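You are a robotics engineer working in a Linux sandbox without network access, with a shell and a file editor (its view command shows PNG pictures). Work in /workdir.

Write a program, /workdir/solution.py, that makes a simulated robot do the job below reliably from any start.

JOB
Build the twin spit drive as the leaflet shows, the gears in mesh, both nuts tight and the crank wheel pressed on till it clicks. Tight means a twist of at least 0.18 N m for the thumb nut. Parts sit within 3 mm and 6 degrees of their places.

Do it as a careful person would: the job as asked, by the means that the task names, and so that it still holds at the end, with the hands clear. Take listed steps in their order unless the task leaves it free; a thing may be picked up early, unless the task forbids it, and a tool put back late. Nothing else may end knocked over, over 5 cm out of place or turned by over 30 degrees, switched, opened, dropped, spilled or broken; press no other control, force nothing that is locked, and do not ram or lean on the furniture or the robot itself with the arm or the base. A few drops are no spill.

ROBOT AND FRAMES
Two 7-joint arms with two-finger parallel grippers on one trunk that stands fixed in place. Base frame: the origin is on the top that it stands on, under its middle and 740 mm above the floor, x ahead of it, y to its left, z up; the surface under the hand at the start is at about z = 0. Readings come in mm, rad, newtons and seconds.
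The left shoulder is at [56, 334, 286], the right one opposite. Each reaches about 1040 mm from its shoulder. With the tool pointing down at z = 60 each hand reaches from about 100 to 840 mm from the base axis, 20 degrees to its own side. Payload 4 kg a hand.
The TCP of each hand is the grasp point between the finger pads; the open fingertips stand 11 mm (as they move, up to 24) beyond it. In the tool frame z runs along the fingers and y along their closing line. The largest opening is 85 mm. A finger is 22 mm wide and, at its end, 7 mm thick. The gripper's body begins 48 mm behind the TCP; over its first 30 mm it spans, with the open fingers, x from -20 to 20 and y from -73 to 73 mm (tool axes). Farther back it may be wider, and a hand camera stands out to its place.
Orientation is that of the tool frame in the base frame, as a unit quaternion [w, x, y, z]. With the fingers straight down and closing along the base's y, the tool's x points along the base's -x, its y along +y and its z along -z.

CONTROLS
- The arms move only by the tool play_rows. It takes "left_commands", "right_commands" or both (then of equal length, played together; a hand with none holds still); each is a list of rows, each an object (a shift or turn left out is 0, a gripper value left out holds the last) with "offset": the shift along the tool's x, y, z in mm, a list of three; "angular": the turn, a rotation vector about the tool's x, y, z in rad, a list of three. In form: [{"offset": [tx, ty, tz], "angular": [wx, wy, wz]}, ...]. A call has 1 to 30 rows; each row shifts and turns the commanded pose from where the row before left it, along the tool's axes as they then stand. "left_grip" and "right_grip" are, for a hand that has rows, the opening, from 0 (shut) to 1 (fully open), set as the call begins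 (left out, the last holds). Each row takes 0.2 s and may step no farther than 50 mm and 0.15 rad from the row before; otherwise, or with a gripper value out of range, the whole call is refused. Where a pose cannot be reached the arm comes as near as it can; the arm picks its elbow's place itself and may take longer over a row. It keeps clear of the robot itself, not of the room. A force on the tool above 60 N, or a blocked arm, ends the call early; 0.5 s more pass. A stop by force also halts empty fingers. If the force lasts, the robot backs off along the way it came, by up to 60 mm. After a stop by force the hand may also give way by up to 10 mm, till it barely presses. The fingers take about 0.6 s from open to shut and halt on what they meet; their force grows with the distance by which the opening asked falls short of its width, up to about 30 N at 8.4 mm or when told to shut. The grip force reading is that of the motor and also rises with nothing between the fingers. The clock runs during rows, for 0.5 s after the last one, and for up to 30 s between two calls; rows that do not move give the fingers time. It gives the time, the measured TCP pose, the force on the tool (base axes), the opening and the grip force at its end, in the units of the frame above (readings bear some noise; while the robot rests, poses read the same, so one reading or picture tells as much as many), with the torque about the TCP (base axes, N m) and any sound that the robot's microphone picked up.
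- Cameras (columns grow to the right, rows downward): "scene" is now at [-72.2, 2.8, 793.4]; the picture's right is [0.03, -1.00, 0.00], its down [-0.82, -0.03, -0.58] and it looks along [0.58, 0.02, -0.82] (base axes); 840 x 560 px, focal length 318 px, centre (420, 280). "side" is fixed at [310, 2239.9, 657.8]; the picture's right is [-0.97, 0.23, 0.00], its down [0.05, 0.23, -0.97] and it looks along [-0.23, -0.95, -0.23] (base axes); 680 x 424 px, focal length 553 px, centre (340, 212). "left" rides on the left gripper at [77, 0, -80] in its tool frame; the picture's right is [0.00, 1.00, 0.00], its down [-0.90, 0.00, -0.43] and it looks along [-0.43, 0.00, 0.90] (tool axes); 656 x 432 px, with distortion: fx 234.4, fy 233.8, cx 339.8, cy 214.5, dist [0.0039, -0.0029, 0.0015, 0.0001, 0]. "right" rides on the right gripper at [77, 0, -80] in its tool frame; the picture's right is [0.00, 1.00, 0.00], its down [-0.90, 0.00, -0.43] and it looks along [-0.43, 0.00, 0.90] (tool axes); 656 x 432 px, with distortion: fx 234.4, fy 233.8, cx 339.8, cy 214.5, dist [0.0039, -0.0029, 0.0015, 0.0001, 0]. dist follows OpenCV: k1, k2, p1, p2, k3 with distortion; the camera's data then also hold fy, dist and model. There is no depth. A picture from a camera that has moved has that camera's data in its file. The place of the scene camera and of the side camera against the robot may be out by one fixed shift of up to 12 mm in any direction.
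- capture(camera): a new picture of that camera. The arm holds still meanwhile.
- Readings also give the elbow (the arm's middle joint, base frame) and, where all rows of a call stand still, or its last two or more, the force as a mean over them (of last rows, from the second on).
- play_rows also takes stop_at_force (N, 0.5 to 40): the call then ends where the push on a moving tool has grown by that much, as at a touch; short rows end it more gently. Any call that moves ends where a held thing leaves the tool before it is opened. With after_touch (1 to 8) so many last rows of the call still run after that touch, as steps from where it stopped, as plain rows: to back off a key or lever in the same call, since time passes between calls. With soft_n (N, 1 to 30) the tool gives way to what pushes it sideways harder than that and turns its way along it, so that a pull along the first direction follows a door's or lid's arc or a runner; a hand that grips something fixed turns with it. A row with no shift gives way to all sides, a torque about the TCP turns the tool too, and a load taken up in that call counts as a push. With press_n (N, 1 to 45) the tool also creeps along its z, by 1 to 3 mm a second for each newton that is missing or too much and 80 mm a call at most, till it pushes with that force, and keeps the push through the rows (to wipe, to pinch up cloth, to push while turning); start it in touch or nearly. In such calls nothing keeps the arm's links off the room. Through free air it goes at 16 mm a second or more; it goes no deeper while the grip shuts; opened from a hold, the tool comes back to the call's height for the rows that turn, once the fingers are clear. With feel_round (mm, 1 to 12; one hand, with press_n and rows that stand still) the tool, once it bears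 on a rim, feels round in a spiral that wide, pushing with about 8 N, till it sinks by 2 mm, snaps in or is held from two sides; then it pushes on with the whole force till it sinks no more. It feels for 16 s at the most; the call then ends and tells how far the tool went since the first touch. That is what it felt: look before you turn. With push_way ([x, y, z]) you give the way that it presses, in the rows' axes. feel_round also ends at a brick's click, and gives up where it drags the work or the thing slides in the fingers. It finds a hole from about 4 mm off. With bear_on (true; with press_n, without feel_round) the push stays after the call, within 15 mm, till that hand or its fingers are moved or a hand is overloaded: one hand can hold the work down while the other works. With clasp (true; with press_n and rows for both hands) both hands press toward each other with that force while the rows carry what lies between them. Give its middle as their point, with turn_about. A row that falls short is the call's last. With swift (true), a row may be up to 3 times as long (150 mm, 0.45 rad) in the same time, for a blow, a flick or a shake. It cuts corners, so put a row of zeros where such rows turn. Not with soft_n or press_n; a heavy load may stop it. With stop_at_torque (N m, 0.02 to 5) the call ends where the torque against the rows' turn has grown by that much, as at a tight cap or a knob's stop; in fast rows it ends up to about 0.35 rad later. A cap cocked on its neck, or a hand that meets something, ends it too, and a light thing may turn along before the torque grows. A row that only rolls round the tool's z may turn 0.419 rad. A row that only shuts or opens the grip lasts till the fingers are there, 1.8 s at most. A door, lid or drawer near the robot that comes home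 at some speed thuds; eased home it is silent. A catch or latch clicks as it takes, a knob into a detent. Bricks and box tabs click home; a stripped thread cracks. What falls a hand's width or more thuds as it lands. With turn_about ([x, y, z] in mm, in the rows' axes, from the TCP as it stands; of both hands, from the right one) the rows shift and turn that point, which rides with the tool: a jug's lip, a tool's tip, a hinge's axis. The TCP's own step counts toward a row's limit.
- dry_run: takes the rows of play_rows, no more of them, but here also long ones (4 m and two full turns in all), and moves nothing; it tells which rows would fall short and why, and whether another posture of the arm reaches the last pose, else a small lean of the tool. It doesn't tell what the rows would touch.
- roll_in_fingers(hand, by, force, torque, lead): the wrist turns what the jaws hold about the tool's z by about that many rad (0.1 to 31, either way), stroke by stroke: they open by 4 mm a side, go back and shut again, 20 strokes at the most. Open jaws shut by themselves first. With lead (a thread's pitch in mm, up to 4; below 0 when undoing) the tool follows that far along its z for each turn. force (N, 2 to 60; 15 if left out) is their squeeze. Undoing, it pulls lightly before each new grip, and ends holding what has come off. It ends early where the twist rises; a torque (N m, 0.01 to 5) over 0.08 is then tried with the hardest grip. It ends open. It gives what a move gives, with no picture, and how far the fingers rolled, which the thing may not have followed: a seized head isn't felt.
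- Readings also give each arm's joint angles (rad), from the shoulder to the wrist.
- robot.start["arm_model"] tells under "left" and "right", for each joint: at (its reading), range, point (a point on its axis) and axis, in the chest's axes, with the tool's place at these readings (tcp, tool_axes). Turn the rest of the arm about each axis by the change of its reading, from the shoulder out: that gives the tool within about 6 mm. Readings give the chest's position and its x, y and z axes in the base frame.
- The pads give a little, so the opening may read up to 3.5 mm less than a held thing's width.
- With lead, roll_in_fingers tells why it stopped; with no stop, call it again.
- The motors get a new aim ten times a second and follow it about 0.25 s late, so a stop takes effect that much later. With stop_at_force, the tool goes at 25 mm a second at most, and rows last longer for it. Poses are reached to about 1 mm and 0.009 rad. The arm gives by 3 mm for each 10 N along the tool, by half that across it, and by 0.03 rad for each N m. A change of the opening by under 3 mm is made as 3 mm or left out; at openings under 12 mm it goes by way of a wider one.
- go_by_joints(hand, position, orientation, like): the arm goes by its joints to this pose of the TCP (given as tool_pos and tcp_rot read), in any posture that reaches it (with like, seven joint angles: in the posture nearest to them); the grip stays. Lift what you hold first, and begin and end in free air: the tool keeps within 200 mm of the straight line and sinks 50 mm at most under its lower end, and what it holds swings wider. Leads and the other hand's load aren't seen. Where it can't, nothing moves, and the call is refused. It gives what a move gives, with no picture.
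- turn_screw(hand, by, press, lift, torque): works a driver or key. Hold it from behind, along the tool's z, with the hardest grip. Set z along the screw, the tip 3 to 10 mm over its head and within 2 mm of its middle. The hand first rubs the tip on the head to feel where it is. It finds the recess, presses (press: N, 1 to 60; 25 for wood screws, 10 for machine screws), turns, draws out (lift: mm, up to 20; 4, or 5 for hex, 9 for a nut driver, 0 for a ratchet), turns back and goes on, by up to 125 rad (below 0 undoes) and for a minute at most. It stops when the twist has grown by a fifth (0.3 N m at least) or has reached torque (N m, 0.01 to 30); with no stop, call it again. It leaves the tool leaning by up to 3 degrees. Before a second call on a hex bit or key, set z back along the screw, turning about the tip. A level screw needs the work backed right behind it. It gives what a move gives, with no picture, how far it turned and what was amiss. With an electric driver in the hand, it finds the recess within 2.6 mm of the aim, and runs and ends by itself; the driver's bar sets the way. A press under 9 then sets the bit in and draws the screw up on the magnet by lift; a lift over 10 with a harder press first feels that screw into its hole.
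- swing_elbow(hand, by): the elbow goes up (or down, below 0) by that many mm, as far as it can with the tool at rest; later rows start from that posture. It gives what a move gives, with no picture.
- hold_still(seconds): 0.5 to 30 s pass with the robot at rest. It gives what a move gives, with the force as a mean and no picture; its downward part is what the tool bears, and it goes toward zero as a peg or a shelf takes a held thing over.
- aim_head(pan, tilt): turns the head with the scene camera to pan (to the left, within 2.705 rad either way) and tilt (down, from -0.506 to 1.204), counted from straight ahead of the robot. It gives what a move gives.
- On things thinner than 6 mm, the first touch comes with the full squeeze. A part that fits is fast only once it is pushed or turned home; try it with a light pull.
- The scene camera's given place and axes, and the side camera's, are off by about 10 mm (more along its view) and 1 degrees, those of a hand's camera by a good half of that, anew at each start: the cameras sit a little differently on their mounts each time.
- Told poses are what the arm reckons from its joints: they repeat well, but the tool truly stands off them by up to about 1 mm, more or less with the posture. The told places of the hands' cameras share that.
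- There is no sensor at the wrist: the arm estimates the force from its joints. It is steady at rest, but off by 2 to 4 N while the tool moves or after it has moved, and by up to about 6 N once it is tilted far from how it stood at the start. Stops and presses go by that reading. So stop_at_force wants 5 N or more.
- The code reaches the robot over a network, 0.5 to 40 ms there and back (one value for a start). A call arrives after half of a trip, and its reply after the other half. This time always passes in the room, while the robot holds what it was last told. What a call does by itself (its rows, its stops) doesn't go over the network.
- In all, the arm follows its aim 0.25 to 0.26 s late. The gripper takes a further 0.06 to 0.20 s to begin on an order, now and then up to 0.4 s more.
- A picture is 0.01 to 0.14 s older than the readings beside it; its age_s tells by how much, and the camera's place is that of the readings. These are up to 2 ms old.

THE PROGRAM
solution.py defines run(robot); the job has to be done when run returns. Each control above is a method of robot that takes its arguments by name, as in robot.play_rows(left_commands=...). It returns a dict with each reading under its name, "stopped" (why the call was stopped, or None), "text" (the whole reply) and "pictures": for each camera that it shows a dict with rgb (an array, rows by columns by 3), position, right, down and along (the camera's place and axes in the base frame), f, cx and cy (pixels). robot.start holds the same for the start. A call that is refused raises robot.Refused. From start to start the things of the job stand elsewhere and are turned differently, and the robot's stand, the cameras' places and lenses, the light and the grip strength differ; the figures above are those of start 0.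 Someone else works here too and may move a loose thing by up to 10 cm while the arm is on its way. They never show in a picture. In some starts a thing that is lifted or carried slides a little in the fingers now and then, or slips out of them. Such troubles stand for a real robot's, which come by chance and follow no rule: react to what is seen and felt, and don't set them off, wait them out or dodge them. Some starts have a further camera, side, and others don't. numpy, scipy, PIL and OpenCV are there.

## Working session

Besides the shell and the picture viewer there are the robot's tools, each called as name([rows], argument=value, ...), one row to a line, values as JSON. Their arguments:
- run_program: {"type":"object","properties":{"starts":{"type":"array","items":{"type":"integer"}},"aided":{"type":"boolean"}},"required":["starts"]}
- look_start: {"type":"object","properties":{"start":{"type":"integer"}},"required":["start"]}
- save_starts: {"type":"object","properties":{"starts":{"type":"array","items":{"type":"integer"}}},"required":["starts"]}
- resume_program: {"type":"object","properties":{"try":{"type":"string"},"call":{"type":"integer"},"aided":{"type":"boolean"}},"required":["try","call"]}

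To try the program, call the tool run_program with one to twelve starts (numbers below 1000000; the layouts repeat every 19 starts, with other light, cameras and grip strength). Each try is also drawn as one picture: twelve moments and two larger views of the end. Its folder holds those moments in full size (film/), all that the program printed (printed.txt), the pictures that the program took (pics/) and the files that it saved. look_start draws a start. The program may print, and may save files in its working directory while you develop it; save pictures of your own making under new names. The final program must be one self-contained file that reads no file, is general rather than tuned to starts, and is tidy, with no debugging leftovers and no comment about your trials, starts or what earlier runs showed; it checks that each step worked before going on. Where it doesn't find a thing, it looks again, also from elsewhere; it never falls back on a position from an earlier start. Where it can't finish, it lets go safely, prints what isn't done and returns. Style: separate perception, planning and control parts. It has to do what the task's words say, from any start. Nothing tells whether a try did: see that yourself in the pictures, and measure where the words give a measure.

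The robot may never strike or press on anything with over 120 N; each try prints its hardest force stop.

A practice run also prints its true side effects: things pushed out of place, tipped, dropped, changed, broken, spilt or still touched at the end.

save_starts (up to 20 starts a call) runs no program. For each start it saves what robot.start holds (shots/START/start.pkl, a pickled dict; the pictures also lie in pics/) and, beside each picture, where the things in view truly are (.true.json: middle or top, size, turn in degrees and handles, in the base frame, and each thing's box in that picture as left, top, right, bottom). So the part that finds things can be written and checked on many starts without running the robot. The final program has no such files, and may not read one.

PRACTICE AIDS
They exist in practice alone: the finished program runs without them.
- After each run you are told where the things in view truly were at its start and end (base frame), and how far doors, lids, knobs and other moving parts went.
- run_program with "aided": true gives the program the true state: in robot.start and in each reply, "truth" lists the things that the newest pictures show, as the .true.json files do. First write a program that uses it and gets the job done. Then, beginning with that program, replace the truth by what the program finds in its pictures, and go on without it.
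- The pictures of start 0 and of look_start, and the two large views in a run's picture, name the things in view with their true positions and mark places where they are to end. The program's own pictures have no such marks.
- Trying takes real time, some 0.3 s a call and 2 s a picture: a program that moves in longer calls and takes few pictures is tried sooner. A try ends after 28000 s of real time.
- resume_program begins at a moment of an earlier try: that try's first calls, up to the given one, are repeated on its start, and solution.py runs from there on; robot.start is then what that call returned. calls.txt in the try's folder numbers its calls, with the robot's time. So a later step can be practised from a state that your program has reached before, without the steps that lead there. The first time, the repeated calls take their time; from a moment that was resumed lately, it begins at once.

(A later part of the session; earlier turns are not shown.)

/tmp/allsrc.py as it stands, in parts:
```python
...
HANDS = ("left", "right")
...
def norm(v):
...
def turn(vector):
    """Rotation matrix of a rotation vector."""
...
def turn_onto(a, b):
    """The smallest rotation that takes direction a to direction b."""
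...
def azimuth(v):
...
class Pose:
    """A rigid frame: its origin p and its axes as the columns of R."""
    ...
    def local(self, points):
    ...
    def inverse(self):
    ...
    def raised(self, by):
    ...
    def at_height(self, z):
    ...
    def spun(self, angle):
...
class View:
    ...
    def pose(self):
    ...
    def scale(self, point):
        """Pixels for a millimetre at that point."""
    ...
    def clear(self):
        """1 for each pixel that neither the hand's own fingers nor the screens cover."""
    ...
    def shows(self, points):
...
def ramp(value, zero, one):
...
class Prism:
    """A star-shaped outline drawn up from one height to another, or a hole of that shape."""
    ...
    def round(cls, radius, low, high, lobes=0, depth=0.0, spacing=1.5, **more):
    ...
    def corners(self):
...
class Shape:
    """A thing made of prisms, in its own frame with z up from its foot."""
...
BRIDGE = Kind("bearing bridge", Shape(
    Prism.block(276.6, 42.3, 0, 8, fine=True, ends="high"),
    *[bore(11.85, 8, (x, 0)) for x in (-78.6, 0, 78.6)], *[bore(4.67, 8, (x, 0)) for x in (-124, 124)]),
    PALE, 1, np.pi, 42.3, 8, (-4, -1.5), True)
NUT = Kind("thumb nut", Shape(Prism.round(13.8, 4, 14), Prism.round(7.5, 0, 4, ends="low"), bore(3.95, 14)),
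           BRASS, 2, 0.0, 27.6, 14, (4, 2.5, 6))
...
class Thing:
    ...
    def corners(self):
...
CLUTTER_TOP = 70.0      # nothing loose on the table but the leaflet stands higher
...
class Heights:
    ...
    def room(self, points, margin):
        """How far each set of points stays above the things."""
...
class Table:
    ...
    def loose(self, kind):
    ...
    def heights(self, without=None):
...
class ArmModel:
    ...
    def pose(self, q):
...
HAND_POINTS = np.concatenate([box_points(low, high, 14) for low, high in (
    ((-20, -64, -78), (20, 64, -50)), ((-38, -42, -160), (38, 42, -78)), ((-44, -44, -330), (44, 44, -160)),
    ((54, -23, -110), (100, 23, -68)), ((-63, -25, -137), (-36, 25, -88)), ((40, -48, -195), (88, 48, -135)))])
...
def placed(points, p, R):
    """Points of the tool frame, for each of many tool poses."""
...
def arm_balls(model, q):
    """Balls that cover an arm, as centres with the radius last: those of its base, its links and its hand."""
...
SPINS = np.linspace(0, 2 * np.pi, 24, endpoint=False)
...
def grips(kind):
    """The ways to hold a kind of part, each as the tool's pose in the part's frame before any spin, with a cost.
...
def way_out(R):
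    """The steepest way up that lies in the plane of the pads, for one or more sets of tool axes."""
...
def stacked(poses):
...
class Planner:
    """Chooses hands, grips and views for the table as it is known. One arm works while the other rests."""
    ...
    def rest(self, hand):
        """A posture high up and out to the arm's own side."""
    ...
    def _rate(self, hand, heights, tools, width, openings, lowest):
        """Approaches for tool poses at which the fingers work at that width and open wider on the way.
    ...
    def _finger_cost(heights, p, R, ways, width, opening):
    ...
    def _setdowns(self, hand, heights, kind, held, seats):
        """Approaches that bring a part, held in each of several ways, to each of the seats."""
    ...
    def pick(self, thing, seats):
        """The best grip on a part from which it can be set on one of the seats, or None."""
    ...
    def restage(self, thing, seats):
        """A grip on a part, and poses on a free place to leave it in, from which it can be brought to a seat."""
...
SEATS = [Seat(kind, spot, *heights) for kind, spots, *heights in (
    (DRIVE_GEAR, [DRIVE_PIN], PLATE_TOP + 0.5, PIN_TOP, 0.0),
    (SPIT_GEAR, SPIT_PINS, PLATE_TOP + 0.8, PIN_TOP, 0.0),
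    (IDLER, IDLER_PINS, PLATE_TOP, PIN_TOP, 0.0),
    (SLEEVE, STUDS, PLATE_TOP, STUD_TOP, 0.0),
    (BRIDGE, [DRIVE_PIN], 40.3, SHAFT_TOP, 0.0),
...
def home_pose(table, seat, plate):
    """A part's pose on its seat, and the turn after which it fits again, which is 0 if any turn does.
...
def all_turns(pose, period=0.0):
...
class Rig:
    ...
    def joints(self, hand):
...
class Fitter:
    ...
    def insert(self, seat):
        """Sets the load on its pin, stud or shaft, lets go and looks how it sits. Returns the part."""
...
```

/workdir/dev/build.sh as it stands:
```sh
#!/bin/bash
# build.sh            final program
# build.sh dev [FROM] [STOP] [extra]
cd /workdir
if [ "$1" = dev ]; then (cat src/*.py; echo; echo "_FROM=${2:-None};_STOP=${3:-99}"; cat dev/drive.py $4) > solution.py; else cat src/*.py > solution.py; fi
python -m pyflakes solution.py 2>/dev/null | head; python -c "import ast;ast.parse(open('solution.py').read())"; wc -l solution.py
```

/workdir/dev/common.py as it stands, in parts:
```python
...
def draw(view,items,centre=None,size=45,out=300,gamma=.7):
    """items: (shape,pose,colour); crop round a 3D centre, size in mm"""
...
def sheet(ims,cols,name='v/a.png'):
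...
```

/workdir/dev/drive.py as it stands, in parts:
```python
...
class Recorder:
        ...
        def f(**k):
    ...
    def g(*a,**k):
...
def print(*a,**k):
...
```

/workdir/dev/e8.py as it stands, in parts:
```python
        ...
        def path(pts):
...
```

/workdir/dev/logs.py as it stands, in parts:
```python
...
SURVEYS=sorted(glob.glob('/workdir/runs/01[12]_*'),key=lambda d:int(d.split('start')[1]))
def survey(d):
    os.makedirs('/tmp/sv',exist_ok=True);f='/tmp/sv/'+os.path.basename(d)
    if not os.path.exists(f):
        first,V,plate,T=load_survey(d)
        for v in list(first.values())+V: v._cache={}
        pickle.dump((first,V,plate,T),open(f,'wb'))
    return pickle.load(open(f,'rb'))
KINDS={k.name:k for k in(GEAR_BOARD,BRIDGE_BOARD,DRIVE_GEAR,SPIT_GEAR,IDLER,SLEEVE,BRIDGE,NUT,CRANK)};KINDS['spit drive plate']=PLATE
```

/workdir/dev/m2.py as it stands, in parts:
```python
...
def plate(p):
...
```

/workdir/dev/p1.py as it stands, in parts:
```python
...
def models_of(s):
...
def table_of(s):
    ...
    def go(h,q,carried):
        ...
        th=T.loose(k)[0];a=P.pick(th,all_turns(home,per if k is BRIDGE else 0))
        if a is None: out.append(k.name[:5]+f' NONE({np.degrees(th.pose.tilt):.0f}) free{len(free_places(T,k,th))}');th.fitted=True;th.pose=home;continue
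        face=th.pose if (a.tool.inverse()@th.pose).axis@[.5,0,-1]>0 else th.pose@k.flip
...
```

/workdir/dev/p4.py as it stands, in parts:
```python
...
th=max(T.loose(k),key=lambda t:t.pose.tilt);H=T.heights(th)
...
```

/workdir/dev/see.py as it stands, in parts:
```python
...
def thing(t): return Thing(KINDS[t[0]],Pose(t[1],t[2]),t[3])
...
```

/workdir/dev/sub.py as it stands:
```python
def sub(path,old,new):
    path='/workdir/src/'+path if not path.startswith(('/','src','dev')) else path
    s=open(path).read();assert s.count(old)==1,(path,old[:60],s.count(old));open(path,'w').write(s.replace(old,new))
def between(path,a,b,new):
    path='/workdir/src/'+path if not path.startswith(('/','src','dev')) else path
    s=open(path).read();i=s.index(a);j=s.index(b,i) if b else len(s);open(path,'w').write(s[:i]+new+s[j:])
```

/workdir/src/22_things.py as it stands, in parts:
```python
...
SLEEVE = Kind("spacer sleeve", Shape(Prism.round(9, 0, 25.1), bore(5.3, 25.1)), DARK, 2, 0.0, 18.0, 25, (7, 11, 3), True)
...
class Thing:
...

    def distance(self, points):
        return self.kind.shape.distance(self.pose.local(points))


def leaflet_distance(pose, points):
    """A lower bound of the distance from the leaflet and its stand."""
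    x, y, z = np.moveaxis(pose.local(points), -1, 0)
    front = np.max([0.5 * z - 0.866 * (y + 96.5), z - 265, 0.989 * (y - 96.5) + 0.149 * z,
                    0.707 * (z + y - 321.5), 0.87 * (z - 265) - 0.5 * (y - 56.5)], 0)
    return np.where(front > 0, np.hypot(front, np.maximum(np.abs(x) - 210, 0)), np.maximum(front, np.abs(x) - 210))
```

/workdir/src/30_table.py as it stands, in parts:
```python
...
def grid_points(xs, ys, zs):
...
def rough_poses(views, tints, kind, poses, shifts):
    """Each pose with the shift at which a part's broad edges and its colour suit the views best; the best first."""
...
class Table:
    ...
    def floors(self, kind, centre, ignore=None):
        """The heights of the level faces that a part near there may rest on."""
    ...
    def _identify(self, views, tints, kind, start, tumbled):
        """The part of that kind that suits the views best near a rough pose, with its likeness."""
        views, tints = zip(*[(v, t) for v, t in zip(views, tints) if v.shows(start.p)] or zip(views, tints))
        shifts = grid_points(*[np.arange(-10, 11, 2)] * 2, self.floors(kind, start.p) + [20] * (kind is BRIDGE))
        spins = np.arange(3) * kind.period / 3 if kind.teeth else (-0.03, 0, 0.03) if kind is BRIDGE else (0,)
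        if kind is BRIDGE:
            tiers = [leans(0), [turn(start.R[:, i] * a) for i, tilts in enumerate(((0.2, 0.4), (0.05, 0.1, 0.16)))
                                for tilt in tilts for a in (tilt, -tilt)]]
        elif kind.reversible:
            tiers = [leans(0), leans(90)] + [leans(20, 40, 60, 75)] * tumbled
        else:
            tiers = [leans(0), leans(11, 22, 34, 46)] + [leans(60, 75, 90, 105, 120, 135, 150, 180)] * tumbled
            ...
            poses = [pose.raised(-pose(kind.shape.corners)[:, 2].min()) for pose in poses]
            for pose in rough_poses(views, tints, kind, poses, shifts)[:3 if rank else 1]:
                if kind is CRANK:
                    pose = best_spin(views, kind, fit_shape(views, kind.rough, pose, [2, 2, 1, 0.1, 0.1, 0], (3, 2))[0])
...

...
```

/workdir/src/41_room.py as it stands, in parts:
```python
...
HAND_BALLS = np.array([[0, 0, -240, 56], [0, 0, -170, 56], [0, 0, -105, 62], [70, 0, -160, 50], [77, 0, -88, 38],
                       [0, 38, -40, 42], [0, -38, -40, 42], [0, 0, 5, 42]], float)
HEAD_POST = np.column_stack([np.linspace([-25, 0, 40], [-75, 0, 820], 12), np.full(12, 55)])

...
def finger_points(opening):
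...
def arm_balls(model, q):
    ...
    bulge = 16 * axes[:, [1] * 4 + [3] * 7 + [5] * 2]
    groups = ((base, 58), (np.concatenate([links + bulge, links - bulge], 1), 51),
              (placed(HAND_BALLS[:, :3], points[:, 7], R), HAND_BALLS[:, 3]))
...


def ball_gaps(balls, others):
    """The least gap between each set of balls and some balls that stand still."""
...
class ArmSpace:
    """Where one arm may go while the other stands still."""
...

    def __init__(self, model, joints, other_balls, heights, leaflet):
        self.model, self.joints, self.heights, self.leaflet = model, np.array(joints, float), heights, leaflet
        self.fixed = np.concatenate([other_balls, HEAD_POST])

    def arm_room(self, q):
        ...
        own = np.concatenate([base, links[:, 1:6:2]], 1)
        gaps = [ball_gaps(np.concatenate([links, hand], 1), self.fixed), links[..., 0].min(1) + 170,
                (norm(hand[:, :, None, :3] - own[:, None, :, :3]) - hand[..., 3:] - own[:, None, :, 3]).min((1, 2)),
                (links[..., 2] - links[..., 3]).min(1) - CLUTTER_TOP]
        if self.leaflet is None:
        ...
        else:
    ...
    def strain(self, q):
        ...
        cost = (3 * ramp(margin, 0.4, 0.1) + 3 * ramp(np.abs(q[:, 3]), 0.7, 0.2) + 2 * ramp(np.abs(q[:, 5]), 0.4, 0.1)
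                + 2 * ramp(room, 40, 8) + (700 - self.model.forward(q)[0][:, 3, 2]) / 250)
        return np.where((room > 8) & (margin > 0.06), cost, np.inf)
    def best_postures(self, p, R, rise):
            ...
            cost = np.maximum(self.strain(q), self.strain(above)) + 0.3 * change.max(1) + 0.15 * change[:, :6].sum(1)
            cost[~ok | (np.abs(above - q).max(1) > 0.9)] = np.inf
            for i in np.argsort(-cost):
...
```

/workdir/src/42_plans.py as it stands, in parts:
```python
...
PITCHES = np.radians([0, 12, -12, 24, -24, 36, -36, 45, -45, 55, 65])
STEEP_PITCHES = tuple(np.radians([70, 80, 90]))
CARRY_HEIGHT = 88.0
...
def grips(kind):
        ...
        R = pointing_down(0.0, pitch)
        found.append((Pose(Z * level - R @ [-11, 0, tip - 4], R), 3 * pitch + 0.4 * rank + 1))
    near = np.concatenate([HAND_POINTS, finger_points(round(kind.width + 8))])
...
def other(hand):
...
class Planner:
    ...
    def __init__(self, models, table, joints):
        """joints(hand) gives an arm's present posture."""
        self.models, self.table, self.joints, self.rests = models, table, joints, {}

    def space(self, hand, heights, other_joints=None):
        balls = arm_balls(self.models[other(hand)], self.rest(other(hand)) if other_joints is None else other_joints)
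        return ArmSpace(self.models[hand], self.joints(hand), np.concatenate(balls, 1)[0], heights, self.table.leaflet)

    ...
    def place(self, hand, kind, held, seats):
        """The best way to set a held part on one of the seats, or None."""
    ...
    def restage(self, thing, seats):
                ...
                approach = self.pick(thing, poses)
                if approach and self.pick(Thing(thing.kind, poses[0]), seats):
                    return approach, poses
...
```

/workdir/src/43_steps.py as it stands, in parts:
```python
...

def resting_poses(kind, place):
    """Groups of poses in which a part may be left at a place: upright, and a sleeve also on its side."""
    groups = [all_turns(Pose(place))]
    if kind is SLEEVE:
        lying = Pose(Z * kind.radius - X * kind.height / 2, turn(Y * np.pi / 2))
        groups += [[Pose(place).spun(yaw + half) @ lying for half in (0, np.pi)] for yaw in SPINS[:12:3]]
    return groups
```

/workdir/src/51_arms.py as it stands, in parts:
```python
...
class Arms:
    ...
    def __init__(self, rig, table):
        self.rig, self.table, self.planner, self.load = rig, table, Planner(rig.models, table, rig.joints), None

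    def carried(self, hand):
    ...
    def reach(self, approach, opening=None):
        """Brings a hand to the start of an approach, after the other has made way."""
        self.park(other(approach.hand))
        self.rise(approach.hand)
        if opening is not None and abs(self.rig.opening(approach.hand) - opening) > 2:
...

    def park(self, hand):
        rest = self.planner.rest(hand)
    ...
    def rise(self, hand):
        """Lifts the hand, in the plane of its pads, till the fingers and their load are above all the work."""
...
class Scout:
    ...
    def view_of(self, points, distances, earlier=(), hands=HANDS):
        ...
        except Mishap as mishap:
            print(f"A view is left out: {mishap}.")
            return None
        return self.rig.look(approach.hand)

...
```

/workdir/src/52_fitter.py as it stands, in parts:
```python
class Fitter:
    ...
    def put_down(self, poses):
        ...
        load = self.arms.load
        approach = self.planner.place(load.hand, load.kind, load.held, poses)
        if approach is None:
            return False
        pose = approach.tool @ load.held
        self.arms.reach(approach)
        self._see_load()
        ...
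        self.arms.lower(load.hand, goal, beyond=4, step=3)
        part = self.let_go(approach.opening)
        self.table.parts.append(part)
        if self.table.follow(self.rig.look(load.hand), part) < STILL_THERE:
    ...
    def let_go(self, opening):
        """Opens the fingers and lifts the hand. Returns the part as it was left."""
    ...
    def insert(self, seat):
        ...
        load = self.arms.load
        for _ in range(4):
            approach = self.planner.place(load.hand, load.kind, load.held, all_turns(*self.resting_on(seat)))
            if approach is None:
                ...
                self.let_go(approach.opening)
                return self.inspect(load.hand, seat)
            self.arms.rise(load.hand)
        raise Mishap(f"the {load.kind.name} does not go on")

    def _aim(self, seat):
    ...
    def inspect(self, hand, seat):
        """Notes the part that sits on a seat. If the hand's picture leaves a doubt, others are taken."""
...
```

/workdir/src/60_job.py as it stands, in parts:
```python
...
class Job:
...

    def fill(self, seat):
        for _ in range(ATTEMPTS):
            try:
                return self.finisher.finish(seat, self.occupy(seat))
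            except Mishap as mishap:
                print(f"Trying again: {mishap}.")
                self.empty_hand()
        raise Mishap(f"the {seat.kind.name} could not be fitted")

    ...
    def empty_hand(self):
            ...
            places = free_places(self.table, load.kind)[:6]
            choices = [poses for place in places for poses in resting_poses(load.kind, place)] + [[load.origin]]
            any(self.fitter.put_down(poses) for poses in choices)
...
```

```bash
cd /workdir/dev; export OMP_NUM_THREADS=1 OPENBLAS_NUM_THREADS=1; cat > p5.py <<'E'
from p1 import *
def why(P,T,th,goals):
    k=th.kind;H=T.heights(th)
    faces=[th.pose]+[th.pose@k.flip]*(k.reversible and th.pose.tilt>1)
    G=grips(k);pit=np.array([round(np.degrees(np.arctan2(t.R[2,0],-t.R[2,2]))) for t,c in G])
    for h in HANDS:
        sd=P._setdowns(h,H,k,[t.inverse() for t,c in G],goals)
        tools=[(p,f.spun(sp)@t) for p,(t,c) in zip(pit,G) for f in faces for sp in ((0,np.pi) if k is BRIDGE else SPINS)];tools=[x for x in tools if x[1].R[2,2]<-.35]
        pp=np.array([x[0] for x in tools]);tools=[x[1] for x in tools]
        p,R=stacked(tools);w=way_out(R);lev=w[:,2]>.88
        fc=np.isfinite(P._finger_cost(H,p,R,w,k.width,k.width+10))&lev
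        hd=fc&(H.room(placed(HAND_POINTS,p,R),10)>4)
        r=np.array([x is not None for x in P._rate(h,H,tools,k.width,(k.width+18,k.width+10),np.full(len(tools),th.corners[:,2].min()))])
        print('  ',h,'setdown',sorted(set(pit[[s is not None for s in sd]].tolist())),'| hand',sorted(set(pp[hd].tolist())),'| arm',sorted(set(pp[r].tolist())))
if __name__=='__main__':
  for a in sys.argv[1:]:
    s,i=map(int,a.split(':'));st,M=models_of(s);T=table_of(s);J={h:np.array(st[h+'_joint angles']) for h in HANDS};P=Planner(M,T,J.get)
    for h in HANDS: J[h]=P.rest(h)
    k=SEATS[i].kind;th=max(T.loose(k),key=lambda t:t.pose.tilt-t.pose.p[0]/1e4)
    for seat in SEATS[:i]:
        o=[p for p in T.loose(seat.kind) if p is not th][0];o.pose=home_pose(T,seat,T.plate.pose)[0];o.fitted=True
    home,per=home_pose(T,SEATS[i],T.plate.pose);goals=all_turns(home.raised(SEATS[i].rest),per if k is BRIDGE else 0)
    t0=time.time();r=P.pick(th,goals);print(s,k.name,th.pose.p,th.pose.axis,'seat',home.p,'pick',r and (r.hand,round(r.cost,1)),round(time.time()-t0))
    if not r:
        why(P,T,th,goals);t0=time.time();r=P.restage(th,goals);print('   restage',r[0] and (r[0].hand,round(r[0].cost,1),r[1][0].p,np.degrees(r[1][0].tilt)),round(time.time()-t0),flush=True)
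E
(python p5.py 31:8 31:9 1:5 1:6 3:3 3:4 > /tmp/o1 &  python p5.py 36:8 36:9 5:5 5:6 30:5 30:6 > /tmp/o2; wait); cat /tmp/o1 /tmp/o2
```

```text
31 thumb nut [ 15.17  253.484   7.376] [-0.082  0.727  0.682] seat [328.186  93.016  48.   ] pick None 3
   left setdown [-45, -36, -24, -12, 0, 12, 24, 36, 45, 55, 65, 70] | hand [-45, -36, -24, 36, 45, 55, 65, 70, 80, 90] | arm []
   right setdown [-45, -36, -24, -12, 0, 12, 24, 36, 45, 55, 65, 70] | hand [-45, -36, -24, 36, 45, 55, 65, 70, 80, 90] | arm []
   restage None 13
31 thumb nut [ 15.17  253.484   7.376] [-0.082  0.727  0.682] seat [460.993 302.458  48.   ] pick None 2
   left setdown [-45, -36, -24, -12, 0, 12, 24, 36, 45, 55, 65, 70] | hand [-45, -36, -24, 36, 45, 55, 65, 70, 80, 90] | arm []
   right setdown [-45, -36, -24, -12, 12, 24, 36, 45, 55, 65, 70] | hand [-45, -36, -24, 36, 45, 55, 65, 70, 80, 90] | arm []
   restage None 13
1 spacer sleeve [791.261 262.924   8.994] [-0.7    0.714  0.   ] seat [378.609 160.949  15.   ] pick ('left', np.float64(12.0)) 4
1 spacer sleeve [791.261 262.924   8.994] [-0.7    0.714  0.   ] seat [613.864 239.429  15.   ] pick None 3
   left setdown [-36, -24, -12, 0, 12, 24, 36, 45, 55] | hand [-45, 55, 65, 90] | arm [-45, 55, 65]
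   right setdown [-24, 24, 36] | hand [-45, 55, 65, 90] | arm []
   restage ('left', np.float64(11.1), array([523.141,  94.961,   0.   ]), np.float64(0.0)) 17
3 idler gear [155.835 -60.369   7.483] [-0.004  0.406  0.914] seat [ 432.986 -221.297   15.   ] pick ('right', np.float64(4.6)) 3
3 idler gear [155.835 -60.369   7.483] [-0.004  0.406  0.914] seat [ 476.162 -155.618   15.   ] pick ('right', np.float64(4.7)) 3
36 thumb nut [895.823 455.629   7.655] [0.485 0.577 0.657] seat [617.382 261.903  48.   ] pick None 2
   left setdown [-45, -36, -24, -12, 0, 12, 24, 36, 45, 55, 65, 70] | hand [-45, -36, -24, 36, 45, 55, 65, 70, 80, 90] | arm [90]
   right setdown [-45, -36, -24, 24, 36, 45, 55, 65, 70] | hand [-45, -36, -24, 36, 45, 55, 65, 70, 80, 90] | arm []
   restage None 12
36 thumb nut [895.823 455.629   7.655] [0.485 0.577 0.657] seat [405.457 133.093  48.   ] pick None 2
   left setdown [-45, -36, -24, -12, 0, 12, 24, 36, 45, 55, 65, 70] | hand [-45, -36, -24, 36, 45, 55, 65, 70, 80, 90] | arm [90]
   right setdown [-45, -36, -24, -12, 0, 12, 24, 36, 45, 55, 65, 70] | hand [-45, -36, -24, 36, 45, 55, 65, 70, 80, 90] | arm []
   restage None 12
5 spacer sleeve [231.642 166.912   8.98 ] [1.    0.009 0.   ] seat [284.232 171.52   15.   ] pick ('right', np.float64(12.2)) 3
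5 spacer sleeve [231.642 166.912   8.98 ] [1.    0.009 0.   ] seat [531.367 150.82   15.   ] pick None 4
   left setdown [-45, -36, -24, -12, 0, 12, 24, 36, 45, 55, 65] | hand [55, 65, 90] | arm [90]
   right setdown [-45, -36, -24, -12, 0, 12, 24, 36, 45, 55] | hand [55, 65, 90] | arm [55, 65, 90]
   restage ('right', np.float64(12.0), array([449.839, 255.911,   0.   ]), np.float64(0.0)) 12
30 spacer sleeve [698.097 171.223   8.982] [-0.676  0.737  0.   ] seat [365.49  125.192  15.   ] pick None 3
   left setdown [-36, -24, -12, 0, 12, 24, 36] | hand [-45, 55, 65, 90] | arm [-45, 55, 65, 90]
   right setdown [-36, -24, -12, 0, 12, 24, 36] | hand [-45, 55, 65, 90] | arm []
   restage ('left', np.float64(8.5), array([533.881, 112.592,   0.   ]), np.float64(0.0)) 11
30 spacer sleeve [698.097 171.223   8.982] [-0.676  0.737  0.   ] seat [556.55  -32.922  15.   ] pick None 3
   left setdown [-45, -36, -24, -12, 0, 12, 24, 36, 45] | hand [-45, 55, 65, 90] | arm [-45, 55, 65, 90]
   right setdown [-45, -36, -24, -12, 0, 12, 24, 36, 45] | hand [-45, 55, 65, 90] | arm []
   restage ('left', np.float64(8.5), array([533.881, 112.592,   0.   ]), np.float64(0.0)) 12
```

```bash
cd /workdir/dev; export OMP_NUM_THREADS=1 OPENBLAS_NUM_THREADS=1; python p4.py 31 "thumb nut"; python p4.py 36 "thumb nut"; ls ../runs/012_start31/pics | head -30; cat > /tmp/b.py <<'E'
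import sys;sys.path.insert(0,'/workdir/dev')
from p1 import *
first,V,plate,TT=survey([d for d in SURVEYS if d.endswith('start31')][0])
T=table_of(31);th=max(T.loose(NUT),key=lambda t:t.pose.tilt)
base=Shape(Prism.round(58,0,100))
W=[v for v in list(first.values())+V if v.shows(np.array([56,334,30.]))]
W=sorted(W,key=lambda v:-v.scale(np.array([56,334,30.])))[:4]
sheet([draw(v,[(base,Pose([56,334,0]),(255,0,255)),(NUT.shape,th.pose,(0,255,0))],[50,300,50],170,420) for v in W],4)
E
python /tmp/b.py
```

```text
part [ 15.17  253.484   7.376] [-0.082  0.727  0.682] plate [397.967 195.595   0.   ] leaflet [430.062 -97.347   0.   ] [('bridge board', array([ 75.323, 157.843,   0.   ]), np.float64(-177.82496726785507)), ('gear board', array([695.386, 200.529,   0.   ]), np.float64(-171.34177917126357))]
703 fingers 120 hand 72 level 72
left postures 495 for 7 tools
  room -7 margin 0.16 way 0.99 pitch 90 axis [-0.255  0.646 -0.719] [ 0.614  1.696 -1.474  2.374  0.974  1.432  1.582]
  room -7 margin 0.16 way 0.99 pitch 90 axis [-0.255  0.646 -0.719] [ 0.614  1.695 -1.475  2.375 -2.168 -1.431 -1.561]
  room -7 margin 0.16 way 0.99 pitch 90 axis [-0.255  0.646 -0.719] [ 0.618  1.845 -1.609  2.374  0.989  1.593  1.463]
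  room -7 margin 0.16 way 0.99 pitch 90 axis [-0.255  0.646 -0.719] [ 0.618  1.845 -1.609  2.376 -2.153 -1.592 -1.68 ]
  room -7 margin 0.16 way 0.99 pitch 90 axis [-0.255  0.646 -0.719] [ 0.63   1.547 -1.342  2.374  0.939  1.272  1.707]
  room -7 margin 0.15 way 0.99 pitch 90 axis [-0.255  0.646 -0.719] [ 0.63   1.546 -1.342  2.376 -2.203 -1.271 -1.436]
right postures 5107 for 71 tools
  room -9 margin 0.43 way 0.99 pitch 90 axis [-0.255  0.646 -0.719] [-2.406 -1.268  2.059  2.106 -0.641 -0.658  1.455]
  room -9 margin 0.43 way 0.99 pitch 90 axis [-0.255  0.646 -0.719] [-2.405 -1.267  2.059  2.105  2.499  0.658 -1.686]
  room -9 margin 0.43 way 0.99 pitch 90 axis [-0.255  0.646 -0.719] [-2.332 -1.145  2.223  2.103 -0.466 -0.549  1.18 ]
  room -9 margin 0.38 way 0.99 pitch 90 axis [-0.255  0.646 -0.719] [-2.331 -1.144  2.223  2.102  2.674  0.549 -1.962]
  room -9 margin 0.19 way 0.99 pitch 90 axis [-0.255  0.646 -0.719] [-1.931 -0.884  2.866  2.088  0.448 -0.501 -0.031]
  room -9 margin 0.42 way 0.99 pitch 90 axis [-0.255  0.646 -0.719] [-2.457 -1.4    1.911  2.107 -0.748 -0.787  1.666]
part [895.823 455.629   7.655] [0.485 0.577 0.657] plate [509.342 200.916   0.   ] leaflet [379.342 446.083   0.   ] [('gear board', array([281.488, -58.661,   0.   ]), np.float64(33.65403397491239)), ('bridge board', array([762.309, 392.626,   0.   ]), np.float64(44.79287331552756))]
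699 fingers 111 hand 66 level 66
left postures 382 for 5 tools
  room 10 margin 0.74 way 1.00 pitch 90 axis [ 0.494  0.439 -0.751] [ 0.013  1.272 -0.001  0.778  0.791  0.678 -1.376]
  room 10 margin 0.75 way 1.00 pitch 90 axis [ 0.494  0.439 -0.751] [ 0.014  1.271 -0.001  0.783  0.795  0.676 -1.382]
  room 10 margin 0.70 way 1.00 pitch 90 axis [ 0.494  0.439 -0.751] [ 0.014  1.272  0.     0.78  -2.35  -0.677  1.763]
  room 10 margin 0.71 way 1.00 pitch 90 axis [ 0.494  0.439 -0.751] [ 0.015  1.271  0.     0.785 -2.346 -0.675  1.757]
  room 8 margin 0.74 way 1.00 pitch 90 axis [ 0.494  0.439 -0.751] [-0.052  1.284 -0.208  0.779 -2.104 -0.744  1.675]
  room 8 margin 0.74 way 1.00 pitch 90 axis [ 0.494  0.439 -0.751] [-0.052  1.284 -0.209  0.777  1.037  0.745 -1.464]
right no postures
000_left.json
000_left.png
000_right.json
000_right.png
000_scene.json
000_scene.png
000_side.json
000_side.png
004_left.json
004_left.png
007_left.json
007_left.png
012_right.json
012_right.png
015_right.json
015_right.png
017_right.json
017_right.png
020_right.json
020_right.png
025_left.json
025_left.png
029_left.json
029_left.png
035_right.json
035_right.png
041_left.json
041_left.pngTraceback (most recent call last):
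  File "/tmp/b.py", line 6, in <module>
    W=[v for v in list(first.values())+V if v.shows(np.array([56,334,30.]))]
                                            ~~~~~~~^^^^^^^^^^^^^^^^^^^^^^^^
  File "/tmp/src4467/allsrc.py", line 230, in shows
    return sample(self.clear, self.project(points), cv2.INTER_NEAREST) > 0
                  ^^^^^^^^^^
  File "/tmp/src4467/allsrc.py", line 221, in clear
    return self._kept(("clear", self.lens.calibrated, self.lens.error.tobytes()), self._find_clear)
           ~~~~~~~~~~^^^^^^^^^^^^^^^^^^^^^^^^^^^^^^^^^^^^^^^^^^^^^^^^^^^^^^^^^^^^^^^^^^^^^^^^^^^^^^
  File "/tmp/src4467/allsrc.py", line 193, in _kept
    self._cache[key] = make()
                       ~~~~^^
  File "/tmp/src4467/allsrc.py", line 225, in _find_clear
    covered = self.cover([self.tool(box_corners(*box)) for box in boxes] + self.screens, 2 if self.lens.calibrated else 12)
                                                                           ^^^^^^^^^^^^
AttributeError: 'View' object has no attribute 'screens'
```

View /workdir/v/a.png

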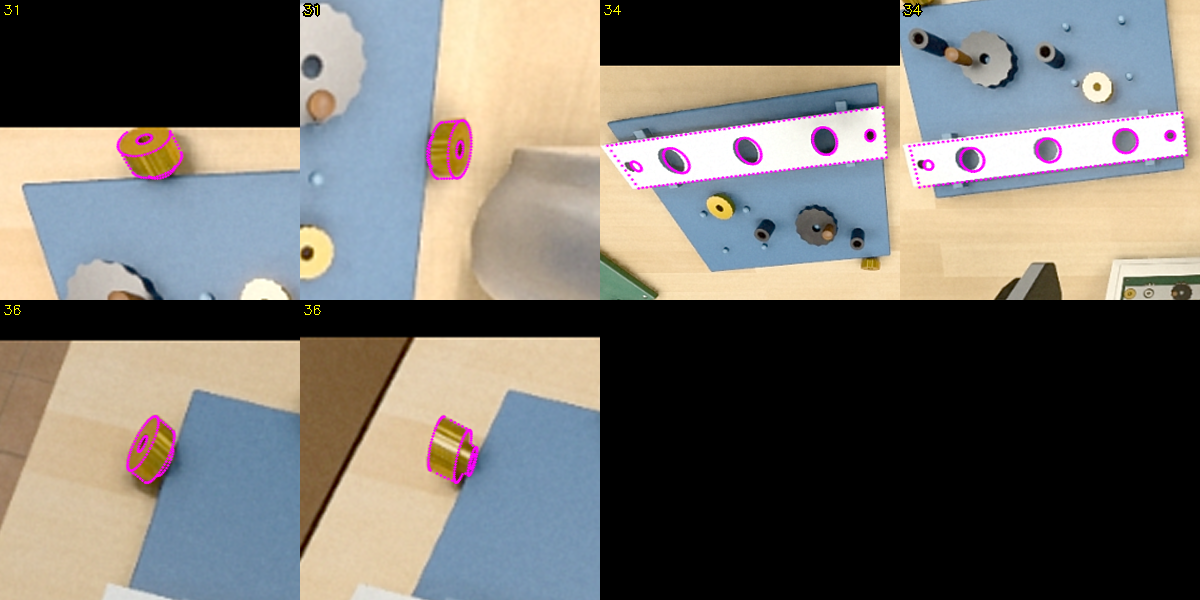

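```bash
cd /workdir/dev; export OMP_NUM_THREADS=1 OPENBLAS_NUM_THREADS=1; python - <<'E'
import re
s=open('logs.py').read()
s=s.replace("    return pickle.load(open(f,'rb'))\nKINDS","    r=pickle.load(open(f,'rb'))\n    for v in list(r[0].values())+r[1]: v.screens=[]\n    return r\nKINDS")
open('logs.py','w').write(s)
E
python /tmp/b.py
```

```text
(no output)
```

View /workdir/v/a.png

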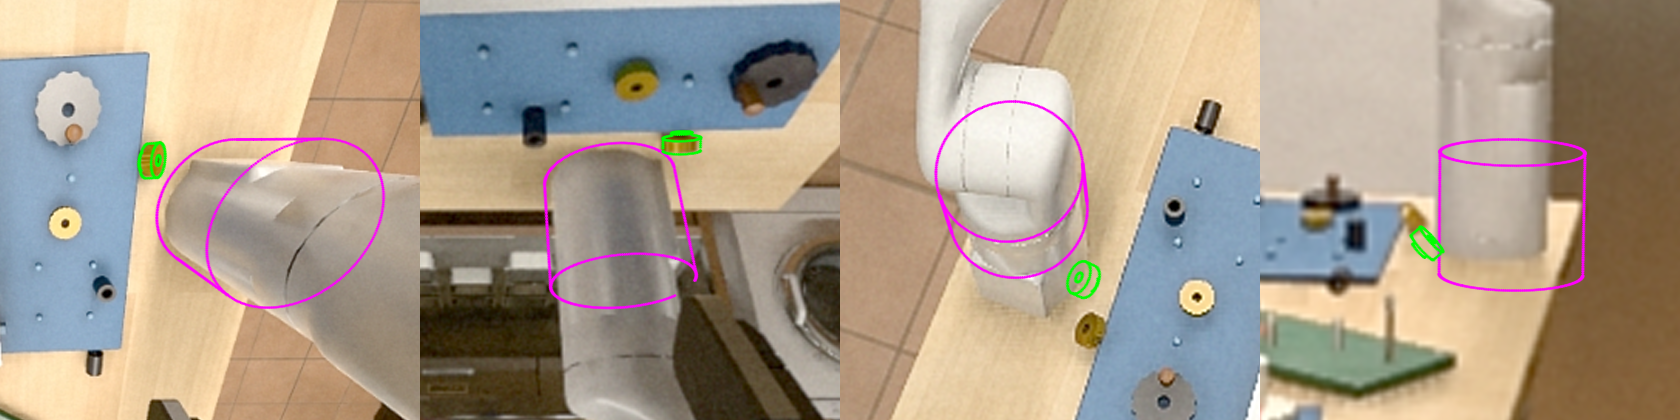

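```bash
cd /workdir && PYTHONPATH=dev python - <<'E'
from sub import *
sub('42_plans.py','np.radians([70, 80, 90])','np.radians([70, 80, 90, -60, -75])')
sub('42_plans.py','R @ [-11, 0, tip - 4], R), 3 * pitch +','R @ [-11 * np.sign(pitch), 0, tip - 4], R), 3 * abs(pitch) +')
sub('41_room.py','[0, 38, -40, 42], [0, -38, -40, 42], [0, 0, 5, 42]]','[0, 32, -42, 36], [0, -32, -42, 36], [0, 18, 4, 24], [0, -18, 4, 24]]')
sub('41_room.py','groups = ((base, 58),','groups = ((base, [52, 52, 58, 58]),')
sub('22_things.py','''    def distance(self, points):
        return self.kind.shape.distance(self.pose.local(points))
''','''    def distance(self, points):
        return self.kind.shape.distance(self.pose.local(points))

    def righted(self):
        """The part as it stands after falling back onto its foot, unless it leans too far for that."""
        pivot, R = self.corners[self.corners[:, 2].argmin()], turn_onto(self.pose.axis, Z)
        pose = Pose(pivot + R @ (self.pose.p - pivot), R @ self.pose.R).at_height(pivot[2])
        return Thing(self.kind, pose if self.pose.tilt < 1.0 else self.pose)
''')
sub('42_plans.py','self.pick(Thing(thing.kind, poses[0]), seats)','self.pick(Thing(thing.kind, poses[0]).righted(), seats)')
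between('43_steps.py','def resting_poses',None,'''def resting_poses(kind, place):
    """Groups of poses in which a part may be left at a place: upright; a sleeve also on its side;
    a wheel also leaning to either side, from where it falls back onto its foot."""
    def tipped(angle, yaws):
        pose = Pose(-turn(Y * angle) @ kind.body, turn(Y * angle))
        return [Pose(place).spun(yaw) @ pose.raised(-pose(kind.shape.corners)[:, 2].min()) for yaw in yaws]

    groups = [all_turns(Pose(place))]
    if kind is SLEEVE:
        groups += [tipped(np.pi / 2, (yaw, yaw + np.pi)) for yaw in SPINS[:12:3]]
    elif kind is not BRIDGE:
        groups += [tipped(angle, SPINS) + tipped(-angle, SPINS) for angle in (0.4, 0.75)]
    return groups


''')
sub('52_fitter.py','''        approach = self.planner.place(load.hand, load.kind, load.held, poses)
        if approach is None:
            return False
        pose = approach.tool @ load.held
''','''        unspun = load.held.spun(azimuth(load.held.R[1]) - np.pi / 2)
        approach = self.planner.place(load.hand, load.kind, unspun, poses)
        if approach is None:
            return False
        pose = approach.tool @ unspun
''')
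sub('52_fitter.py','part = self.let_go(approach.opening)\n        self.table','part = self.let_go(approach.opening).righted()\n        self.table')
sub('60_job.py','+ [[load.origin]]','+ [all_turns(load.origin, np.pi * (load.kind is BRIDGE))]')
between('30_table.py','        shifts = grid_points(*[np.arange(-10, 11, 2)]','        spins = np.arange(3)','''        floors = [grid_points(*[np.arange(-10, 11, 2)] * 2, floor) for floor in self.floors(kind, start.p)]
''')
sub('30_table.py','''            for pose in rough_poses(views, tints, kind, poses, shifts)[:3 if rank else 1]:
''','''            searches = [(np.concatenate(floors), 3)] if rank else [(shifts, 1) for shifts in floors]
            for pose in (p for shifts, count in searches for p in rough_poses(views, tints, kind, poses, shifts)[:count]):
''')
E
cat dev/f2.py | head -50; tail -3 src/43_steps.py; head -3 src/50_rig.py
```

```text
from logs import *
sel=sys.argv[1:];ims=[]
for d in SURVEYS:
    s=int(d.split('start')[1])
    if sel and str(s) not in sel: continue
    first,V,plate,T=survey(d);t0=time.time()
    for v in V: v.screens=[]
    pp,lf,bs=pickle.load(open(f'/tmp/sv/b{s}','rb'))
    tb=Table();tb.plate=Thing(PLATE,pp);tb.leaflet=lf;tb.boards=[Thing(KINDS[n],p) for n,p in bs]
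    B=[v for v in V if v.tag=='board'];out=[]
    for b,W in zip(tb.boards,(B[:3],B[3:])):
        area=b.pose(box_corners((-175,-135,0),(175,135,10)))
        for k in BOARD_PARTS[b.kind]:
            tb.find(W,k,area);o=k.name[:5]+' MISSING'*tb.missing(k)
            for th in tb.loose(k):
                mid=th.pose(Z*k.height/2);t=min([t for t in T if t['name']==k.name],key=lambda t:norm(mid-t['centre']));e=norm(mid-t['centre'])
                L=likeness(W,[tb.tint(v,k,th) for v in W],th)
                o+=f" {L:.2f}"+(f"(e{e:.1f} {np.degrees(th.pose.tilt):.0f}/{t['tilt']:.0f})" if e>2 or abs(np.degrees(th.pose.tilt)-t['tilt'])>2.5 else '')
            out.append(o)
    pickle.dump([(p.kind.name,p.pose) for p in tb.parts],open(f'/tmp/sv/p{s}','wb'))
    print(s,round(time.time()-t0),' | '.join(out),flush=True)
    return groups


# ======================================================================================
# Control: the robot's motions
# ======================================================================================
```

```bash
cd /workdir/dev; export OMP_NUM_THREADS=1 OPENBLAS_NUM_THREADS=1; (python p5.py 31:8 31:9 > /tmp/o1 &  python p5.py 36:8 36:9 > /tmp/o2; wait); cat /tmp/o1 /tmp/o2
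```

```text
31 thumb nut [ 15.17  253.484   7.376] [-0.082  0.727  0.682] seat [328.186  93.016  48.   ] pick None 4
   left setdown [-60, -45, -36, -24, -12, 0, 12, 24, 36, 45, 55, 65, 70] | hand [-75, -60, -45, -36, -24, 36, 45, 55, 65, 70, 80, 90] | arm []
   right setdown [-60, -45, -36, -24, -12, 0, 12, 24, 36, 45, 55, 65, 70] | hand [-75, -60, -45, -36, -24, 36, 45, 55, 65, 70, 80, 90] | arm []
   restage None 65
31 thumb nut [ 15.17  253.484   7.376] [-0.082  0.727  0.682] seat [460.993 302.458  48.   ] pick None 3
   left setdown [-60, -45, -36, -24, -12, 0, 12, 24, 36, 45, 55, 65, 70] | hand [-75, -60, -45, -36, -24, 36, 45, 55, 65, 70, 80, 90] | arm []
   right setdown [-60, -45, -36, -24, -12, 12, 24, 36, 45, 55, 65, 70] | hand [-75, -60, -45, -36, -24, 36, 45, 55, 65, 70, 80, 90] | arm []
   restage None 66
36 thumb nut [895.823 455.629   7.655] [0.485 0.577 0.657] seat [617.382 261.903  48.   ] pick None 3
   left setdown [-60, -45, -36, -24, -12, 0, 12, 24, 36, 45, 55, 65, 70] | hand [-75, -60, -45, -36, -24, 36, 45, 55, 65, 70, 80, 90] | arm [90]
   right setdown [-60, -45, -36, -24, 24, 36, 45, 55, 65, 70] | hand [-75, -60, -45, -36, -24, 36, 45, 55, 65, 70, 80, 90] | arm []
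   restage ('left', np.float64(14.0), array([543.662,  99.664,   6.48 ]), np.float64(42.97183463481175)) 18
36 thumb nut [895.823 455.629   7.655] [0.485 0.577 0.657] seat [405.457 133.093  48.   ] pick None 3
   left setdown [-60, -45, -36, -24, -12, 0, 12, 24, 36, 45, 55, 65, 70] | hand [-75, -60, -45, -36, -24, 36, 45, 55, 65, 70, 80, 90] | arm [90]
   right setdown [-60, -45, -36, -24, -12, 0, 12, 24, 36, 45, 55, 65, 70] | hand [-75, -60, -45, -36, -24, 36, 45, 55, 65, 70, 80, 90] | arm []
   restage ('left', np.float64(14.0), array([543.662,  99.664,   6.48 ]), np.float64(42.97183463481175)) 19
```

```bash
cd /workdir/dev; export OMP_NUM_THREADS=1 OPENBLAS_NUM_THREADS=1; cat >> p4.py <<'E'
    print('  by pitch/axis:')
    base,links,hand=arm_balls(M[h],q)
    for i in np.argsort(-room)[:400:60]:
        j=idx[which[i]];g=cdist(np.concatenate([links[i],hand[i]])[:,:3],sp.fixed[:,:3])-sp.fixed[:,3]-np.concatenate([links[i],hand[i]])[:,3:]
        a,b=np.unravel_index(g.argmin(),g.shape)
        print('   ',round(room[i]),'gap',round(g.min()),'ball',a-len(links[i]),'fixed',sp.fixed[b],'low',round((links[i,:,2]-links[i,:,3]).min()),'x',round(links[i,:,0].min()),'axis',R[j][:,2],'x',R[j][:,0])
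E
python p4.py 31 "thumb nut" | grep -v "^  room"; python f2.py 34 37 27
```

```text
part [ 15.17  253.484   7.376] [-0.082  0.727  0.682] plate [397.967 195.595   0.   ] leaflet [430.062 -97.347   0.   ] [('bridge board', array([ 75.323, 157.843,   0.   ]), np.float64(-177.82496726785507)), ('gear board', array([695.386, 200.529,   0.   ]), np.float64(-171.34177917126357))]
755 fingers 126 hand 78 level 78
left postures 495 for 7 tools
  by pitch/axis:
    -1 gap 38 ball -14 fixed [-38.636   0.    252.727  55.   ] low 173 x 96 axis [-0.255  0.646 -0.719] x [-0.082  0.727  0.682]
    -11 gap 39 ball -14 fixed [-38.636   0.    252.727  55.   ] low 191 x 90 axis [-0.255  0.646 -0.719] x [-0.082  0.727  0.682]
    -17 gap -17 ball -14 fixed [-38.636   0.    252.727  55.   ] low 147 x 2 axis [ 0.018  0.548 -0.836] x [-0.08   0.835  0.545]
    -43 gap -43 ball -14 fixed [-38.636   0.    252.727  55.   ] low 196 x 8 axis [ 0.003  0.685 -0.729] x [-0.082  0.727  0.682]
    -52 gap -52 ball -14 fixed [-38.636   0.    252.727  55.   ] low 58 x 8 axis [ 0.003  0.685 -0.729] x [-0.082  0.727  0.682]
    -66 gap -66 ball -16 fixed [-38.636   0.    252.727  55.   ] low 125 x -212 axis [-0.255  0.646 -0.719] x [-0.082  0.727  0.682]
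    -76 gap -76 ball -17 fixed [-47.727   0.    394.545  55.   ] low 194 x -167 axis [-0.255  0.646 -0.719] x [-0.082  0.727  0.682]
right postures 5595 for 77 tools
  by pitch/axis:
    5 gap 5 ball -14 fixed [-43.182   0.    323.636  55.   ] low 247 x 6 axis [ 0.025  0.473 -0.881] x [ 0.079 -0.879 -0.47 ]
    0 gap 0 ball 6 fixed [ 56.628 334.001  71.45   52.   ] low 246 x 81 axis [-0.225  0.436 -0.871] x [ 0.145 -0.869 -0.473]
    -4 gap -4 ball 4 fixed [ 56.628 334.001 142.9    52.   ] low 194 x 69 axis [-0.255  0.646 -0.719] x [-0.082  0.727  0.682]
    -8 gap -8 ball 6 fixed [ 56.628 334.001  71.45   52.   ] low 244 x -8 axis [ 0.044  0.229 -0.972] x [ 0.069 -0.972 -0.226]
    -14 gap -14 ball 4 fixed [ 56.628 334.001 142.9    52.   ] low 250 x -144 axis [ 0.458  0.092 -0.884] x [0.22  0.952 0.213]
    -15 gap -15 ball -14 fixed [-38.636   0.    252.727  55.   ] low 232 x 7 axis [ 0.018  0.548 -0.836] x [-0.08   0.835  0.545]
    -16 gap -16 ball 2 fixed [ 56.628 334.001 142.9    52.   ] low 260 x -78 axis [ 0.243 -0.036 -0.969] x [-0.127 -0.992  0.005]
27 15 drive 0.28 | spit  0.29(e2.0 0/0) 0.21(e3.8 16/17) | idler 0.22 0.22(e2.1 25/29) | beari 0.41 | crank 0.31 | thumb 0.35 0.29(e2.3 0/9) | space 0.31 0.25
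34 12 drive 0.39 | spit  0.43(e2.1 0/0) 0.38 | idler 0.33 0.34 | beari 0.46(e2.2 0/0) | crank 0.32 | thumb 0.44 0.42 | space 0.39 0.36
37 12 drive 0.49 | spit  0.54 0.51 | idler 0.45 0.40 | beari 0.42(e2.1 0/0) | crank 0.30(e6.5 0/0) | thumb 0.41(e2.3 0/0) 0.29(e2.4 45/43) | space 0.28(e2.1 0/0) 0.24
```

```bash
cd /workdir && PYTHONPATH=dev python - <<'E'
from sub import *
sub('41_room.py','''        gaps = [ball_gaps(np.concatenate([links, hand], 1), self.fixed), links[..., 0].min(1) + 170,
                (norm(hand[:, :, None, :3] - own[:, None, :, :3]) - hand[..., 3:] - own[:, None, :, 3]).min((1, 2)),
                (links[..., 2] - links[..., 3]).min(1) - CLUTTER_TOP]''','''        to_self = (norm(hand[:, :, None, :3] - own[:, None, :, :3]) - hand[..., 3:] - own[:, None, :, 3]).min((1, 2))
        gaps = [np.minimum(ball_gaps(np.concatenate([links, hand], 1), self.fixed), to_self) + BALL_EXCESS,
                links[..., 0].min(1) + 170, (links[..., 2] - links[..., 3]).min(1) - CLUTTER_TOP]''')
sub('41_room.py','HEAD_POST = ','BALL_EXCESS = 8.0       # by how much two sets of balls overstate the robot\'s bulk\nHEAD_POST = ')
sub('41_room.py','''    def __init__(self, model, joints, other_balls, heights, leaflet):
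        self.model, self.joints, self.heights, self.leaflet = model, np.array(joints, float), heights, leaflet
        self.fixed = np.concatenate([other_balls, HEAD_POST])''','''    def __init__(self, model, joints, other_balls, heights, leaflet, shunned=()):
        """shunned: postures from which the work has gone wrong before."""
        self.model, self.joints, self.heights, self.leaflet = model, np.array(joints, float), heights, leaflet
        self.fixed, self.shunned = np.concatenate([other_balls, HEAD_POST]), shunned''')
sub('41_room.py','''            cost[~ok |''','''            cost += sum(4 * ramp(np.abs(above - posture).max(1), 0.6, 0.2) for posture in self.shunned)
            cost[~ok |''')
sub('41_room.py','2 * ramp(room, 40, 8)','3 * ramp(room, 45, 8)')
sub('42_plans.py','''        self.models, self.table, self.joints, self.rests = models, table, joints, {}
''','''        self.models, self.table, self.joints, self.rests = models, table, joints, {}
        self.shunned = []
''')
sub('42_plans.py','''        return ArmSpace(self.models[hand], self.joints(hand), np.concatenate(balls, 1)[0], heights, self.table.leaflet)''',
'''        return ArmSpace(self.models[hand], self.joints(hand), np.concatenate(balls, 1)[0], heights, self.table.leaflet,
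                        [approach.joints for approach in self.shunned if approach.hand == hand])''')
sub('51_arms.py','''        self.park(other(approach.hand))
''','''        self.latest = approach
        self.park(other(approach.hand))
''')
sub('51_arms.py','''        self.rig, self.table, self.planner, self.load = rig, table, Planner(rig.models, table, rig.joints), None
''','''        self.rig, self.table, self.planner = rig, table, Planner(rig.models, table, rig.joints)
        self.load, self.latest = None, None
''')
sub('51_arms.py','''    def park(self, hand):''','''    def shun_latest(self):
        """Makes the planner prefer other ways to the one that was taken last."""
        self.planner.shunned += filter(None, [self.latest])
        self.latest = None

    def park(self, hand):''')
sub('51_arms.py','''            print(f"A view is left out: {mishap}.")
''','''            print(f"A view is left out: {mishap}.")
            self.arms.shun_latest()
''')
sub('60_job.py','''                print(f"Trying again: {mishap}.")
''','''                print(f"Trying again: {mishap}.")
                self.arms.shun_latest()
''')
sub('60_job.py','''    def fill(self, seat):
''','''    def fill(self, seat):
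        self.arms.planner.shunned.clear()
''')
sub('52_fitter.py','''                return self.inspect(load.hand, seat)
            self.arms.rise(load.hand)
''','''                return self.inspect(load.hand, seat)
            self.arms.rise(load.hand)
            self.planner.shunned += [approach] * attempt
''')
sub('52_fitter.py','        for _ in range(4):\n            approach = self.planner.place','        for attempt in range(4):\n            approach = self.planner.place')
sub('dev/p1.py',"""        if a is None: out.append""","""        for _ in range(2):
            if a is None:
                r,poses=P.restage(th,all_turns(home,per if k is BRIDGE else 0))
                if r: out.append(f'RESTAGE {r.hand[0]}{r.cost:.0f} lean{np.degrees(poses[0].tilt):.0f} '+go(r.hand,r.joints,finger_points(round(r.opening))[::9]));th.pose=Thing(k,poses[0]).righted().pose;a=P.pick(th,all_turns(home,per if k is BRIDGE else 0))
        if a is None: out.append""")
E
cd dev; export OMP_NUM_THREADS=1 OPENBLAS_NUM_THREADS=1; (python p1.py 31 1 3 30 > /tmp/o1 &  python p1.py 36 5 34 > /tmp/o2; wait); cat /tmp/o1 /tmp/o2
```

```text
31 76 s tr 102 dri l2|spi l1|spi l4 p24t24|idl l3|idl l6 p24t9|spa r16 p55t36|spa r6 p12t12|bea r4|RESTAGE r13 lean43 2|thu l2 Tl0.2 room64|thu r6 p12t12 Tl0.8 room64|cra r3
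1 80 s tr 61 dri l2|spi l2|spi l3 p12t12|idl l2|idl l3|spa l6 p12t12|RESTAGE l11 lean0 1|spa l5|bea l5 p12t12|thu l6 p12t12 Tl0.4 room64|thu l7 p24t24 Tl1.6 room64|cra l9 p36t36
3 65 s tr 94 dri l3 p12t12|spi l3 p12t12|spi l4 p12t4|idl l7 p12t12|idl r5 p0t24|spa r5 p12t12|spa r3|bea r4|thu r4 p12t12 Tr1.6 room64|thu r5 p12t15 Tr0.6 room64|cra r5 p24t24
30 62 s tr 74 dri l2|spi l1|spi l1|idl l2|idl l5 p24t1|spa l4|RESTAGE l8 lean0 1|spa r4|bea l3|thu l2 Tl0.2 room44|thu l4 p12t12 Tl0.9 room64|cra l3
36 69 s tr 64 dri l2|spi l2|spi l1|idl l2|idl l2|spa l6 p24t24|spa l4 p12t12|bea l4 p12t12|thu l5 p24t24 Tl1.0 room64|RESTAGE l14 lean43 1|thu l2 Tl0.2 room64|cra l10 p45t29
5 80 s tr 99 dri l3 p12t12|spi l3 p12t12|spi l6 p36t22|idl l3|idl l6 p24t24|spa r8 p24t24|RESTAGE r11 lean0 1|spa l3|bea r5 p0t2|thu r2 Tr0.6 room64|thu r4 p12t12 Tl1.0 room64|cra r3
34 63 s tr 71 dri r3|spi r4|spi r4 p12t3|idl r4|idl r5 p12t12|spa l4|spa l3|bea l3|thu l3 Tl1.7 room64|thu l6 p36t5 Tr1.0 room64|cra l2
```

```bash
cd /workdir && dev/build.sh dev
```

```text
2330 solution.py
```

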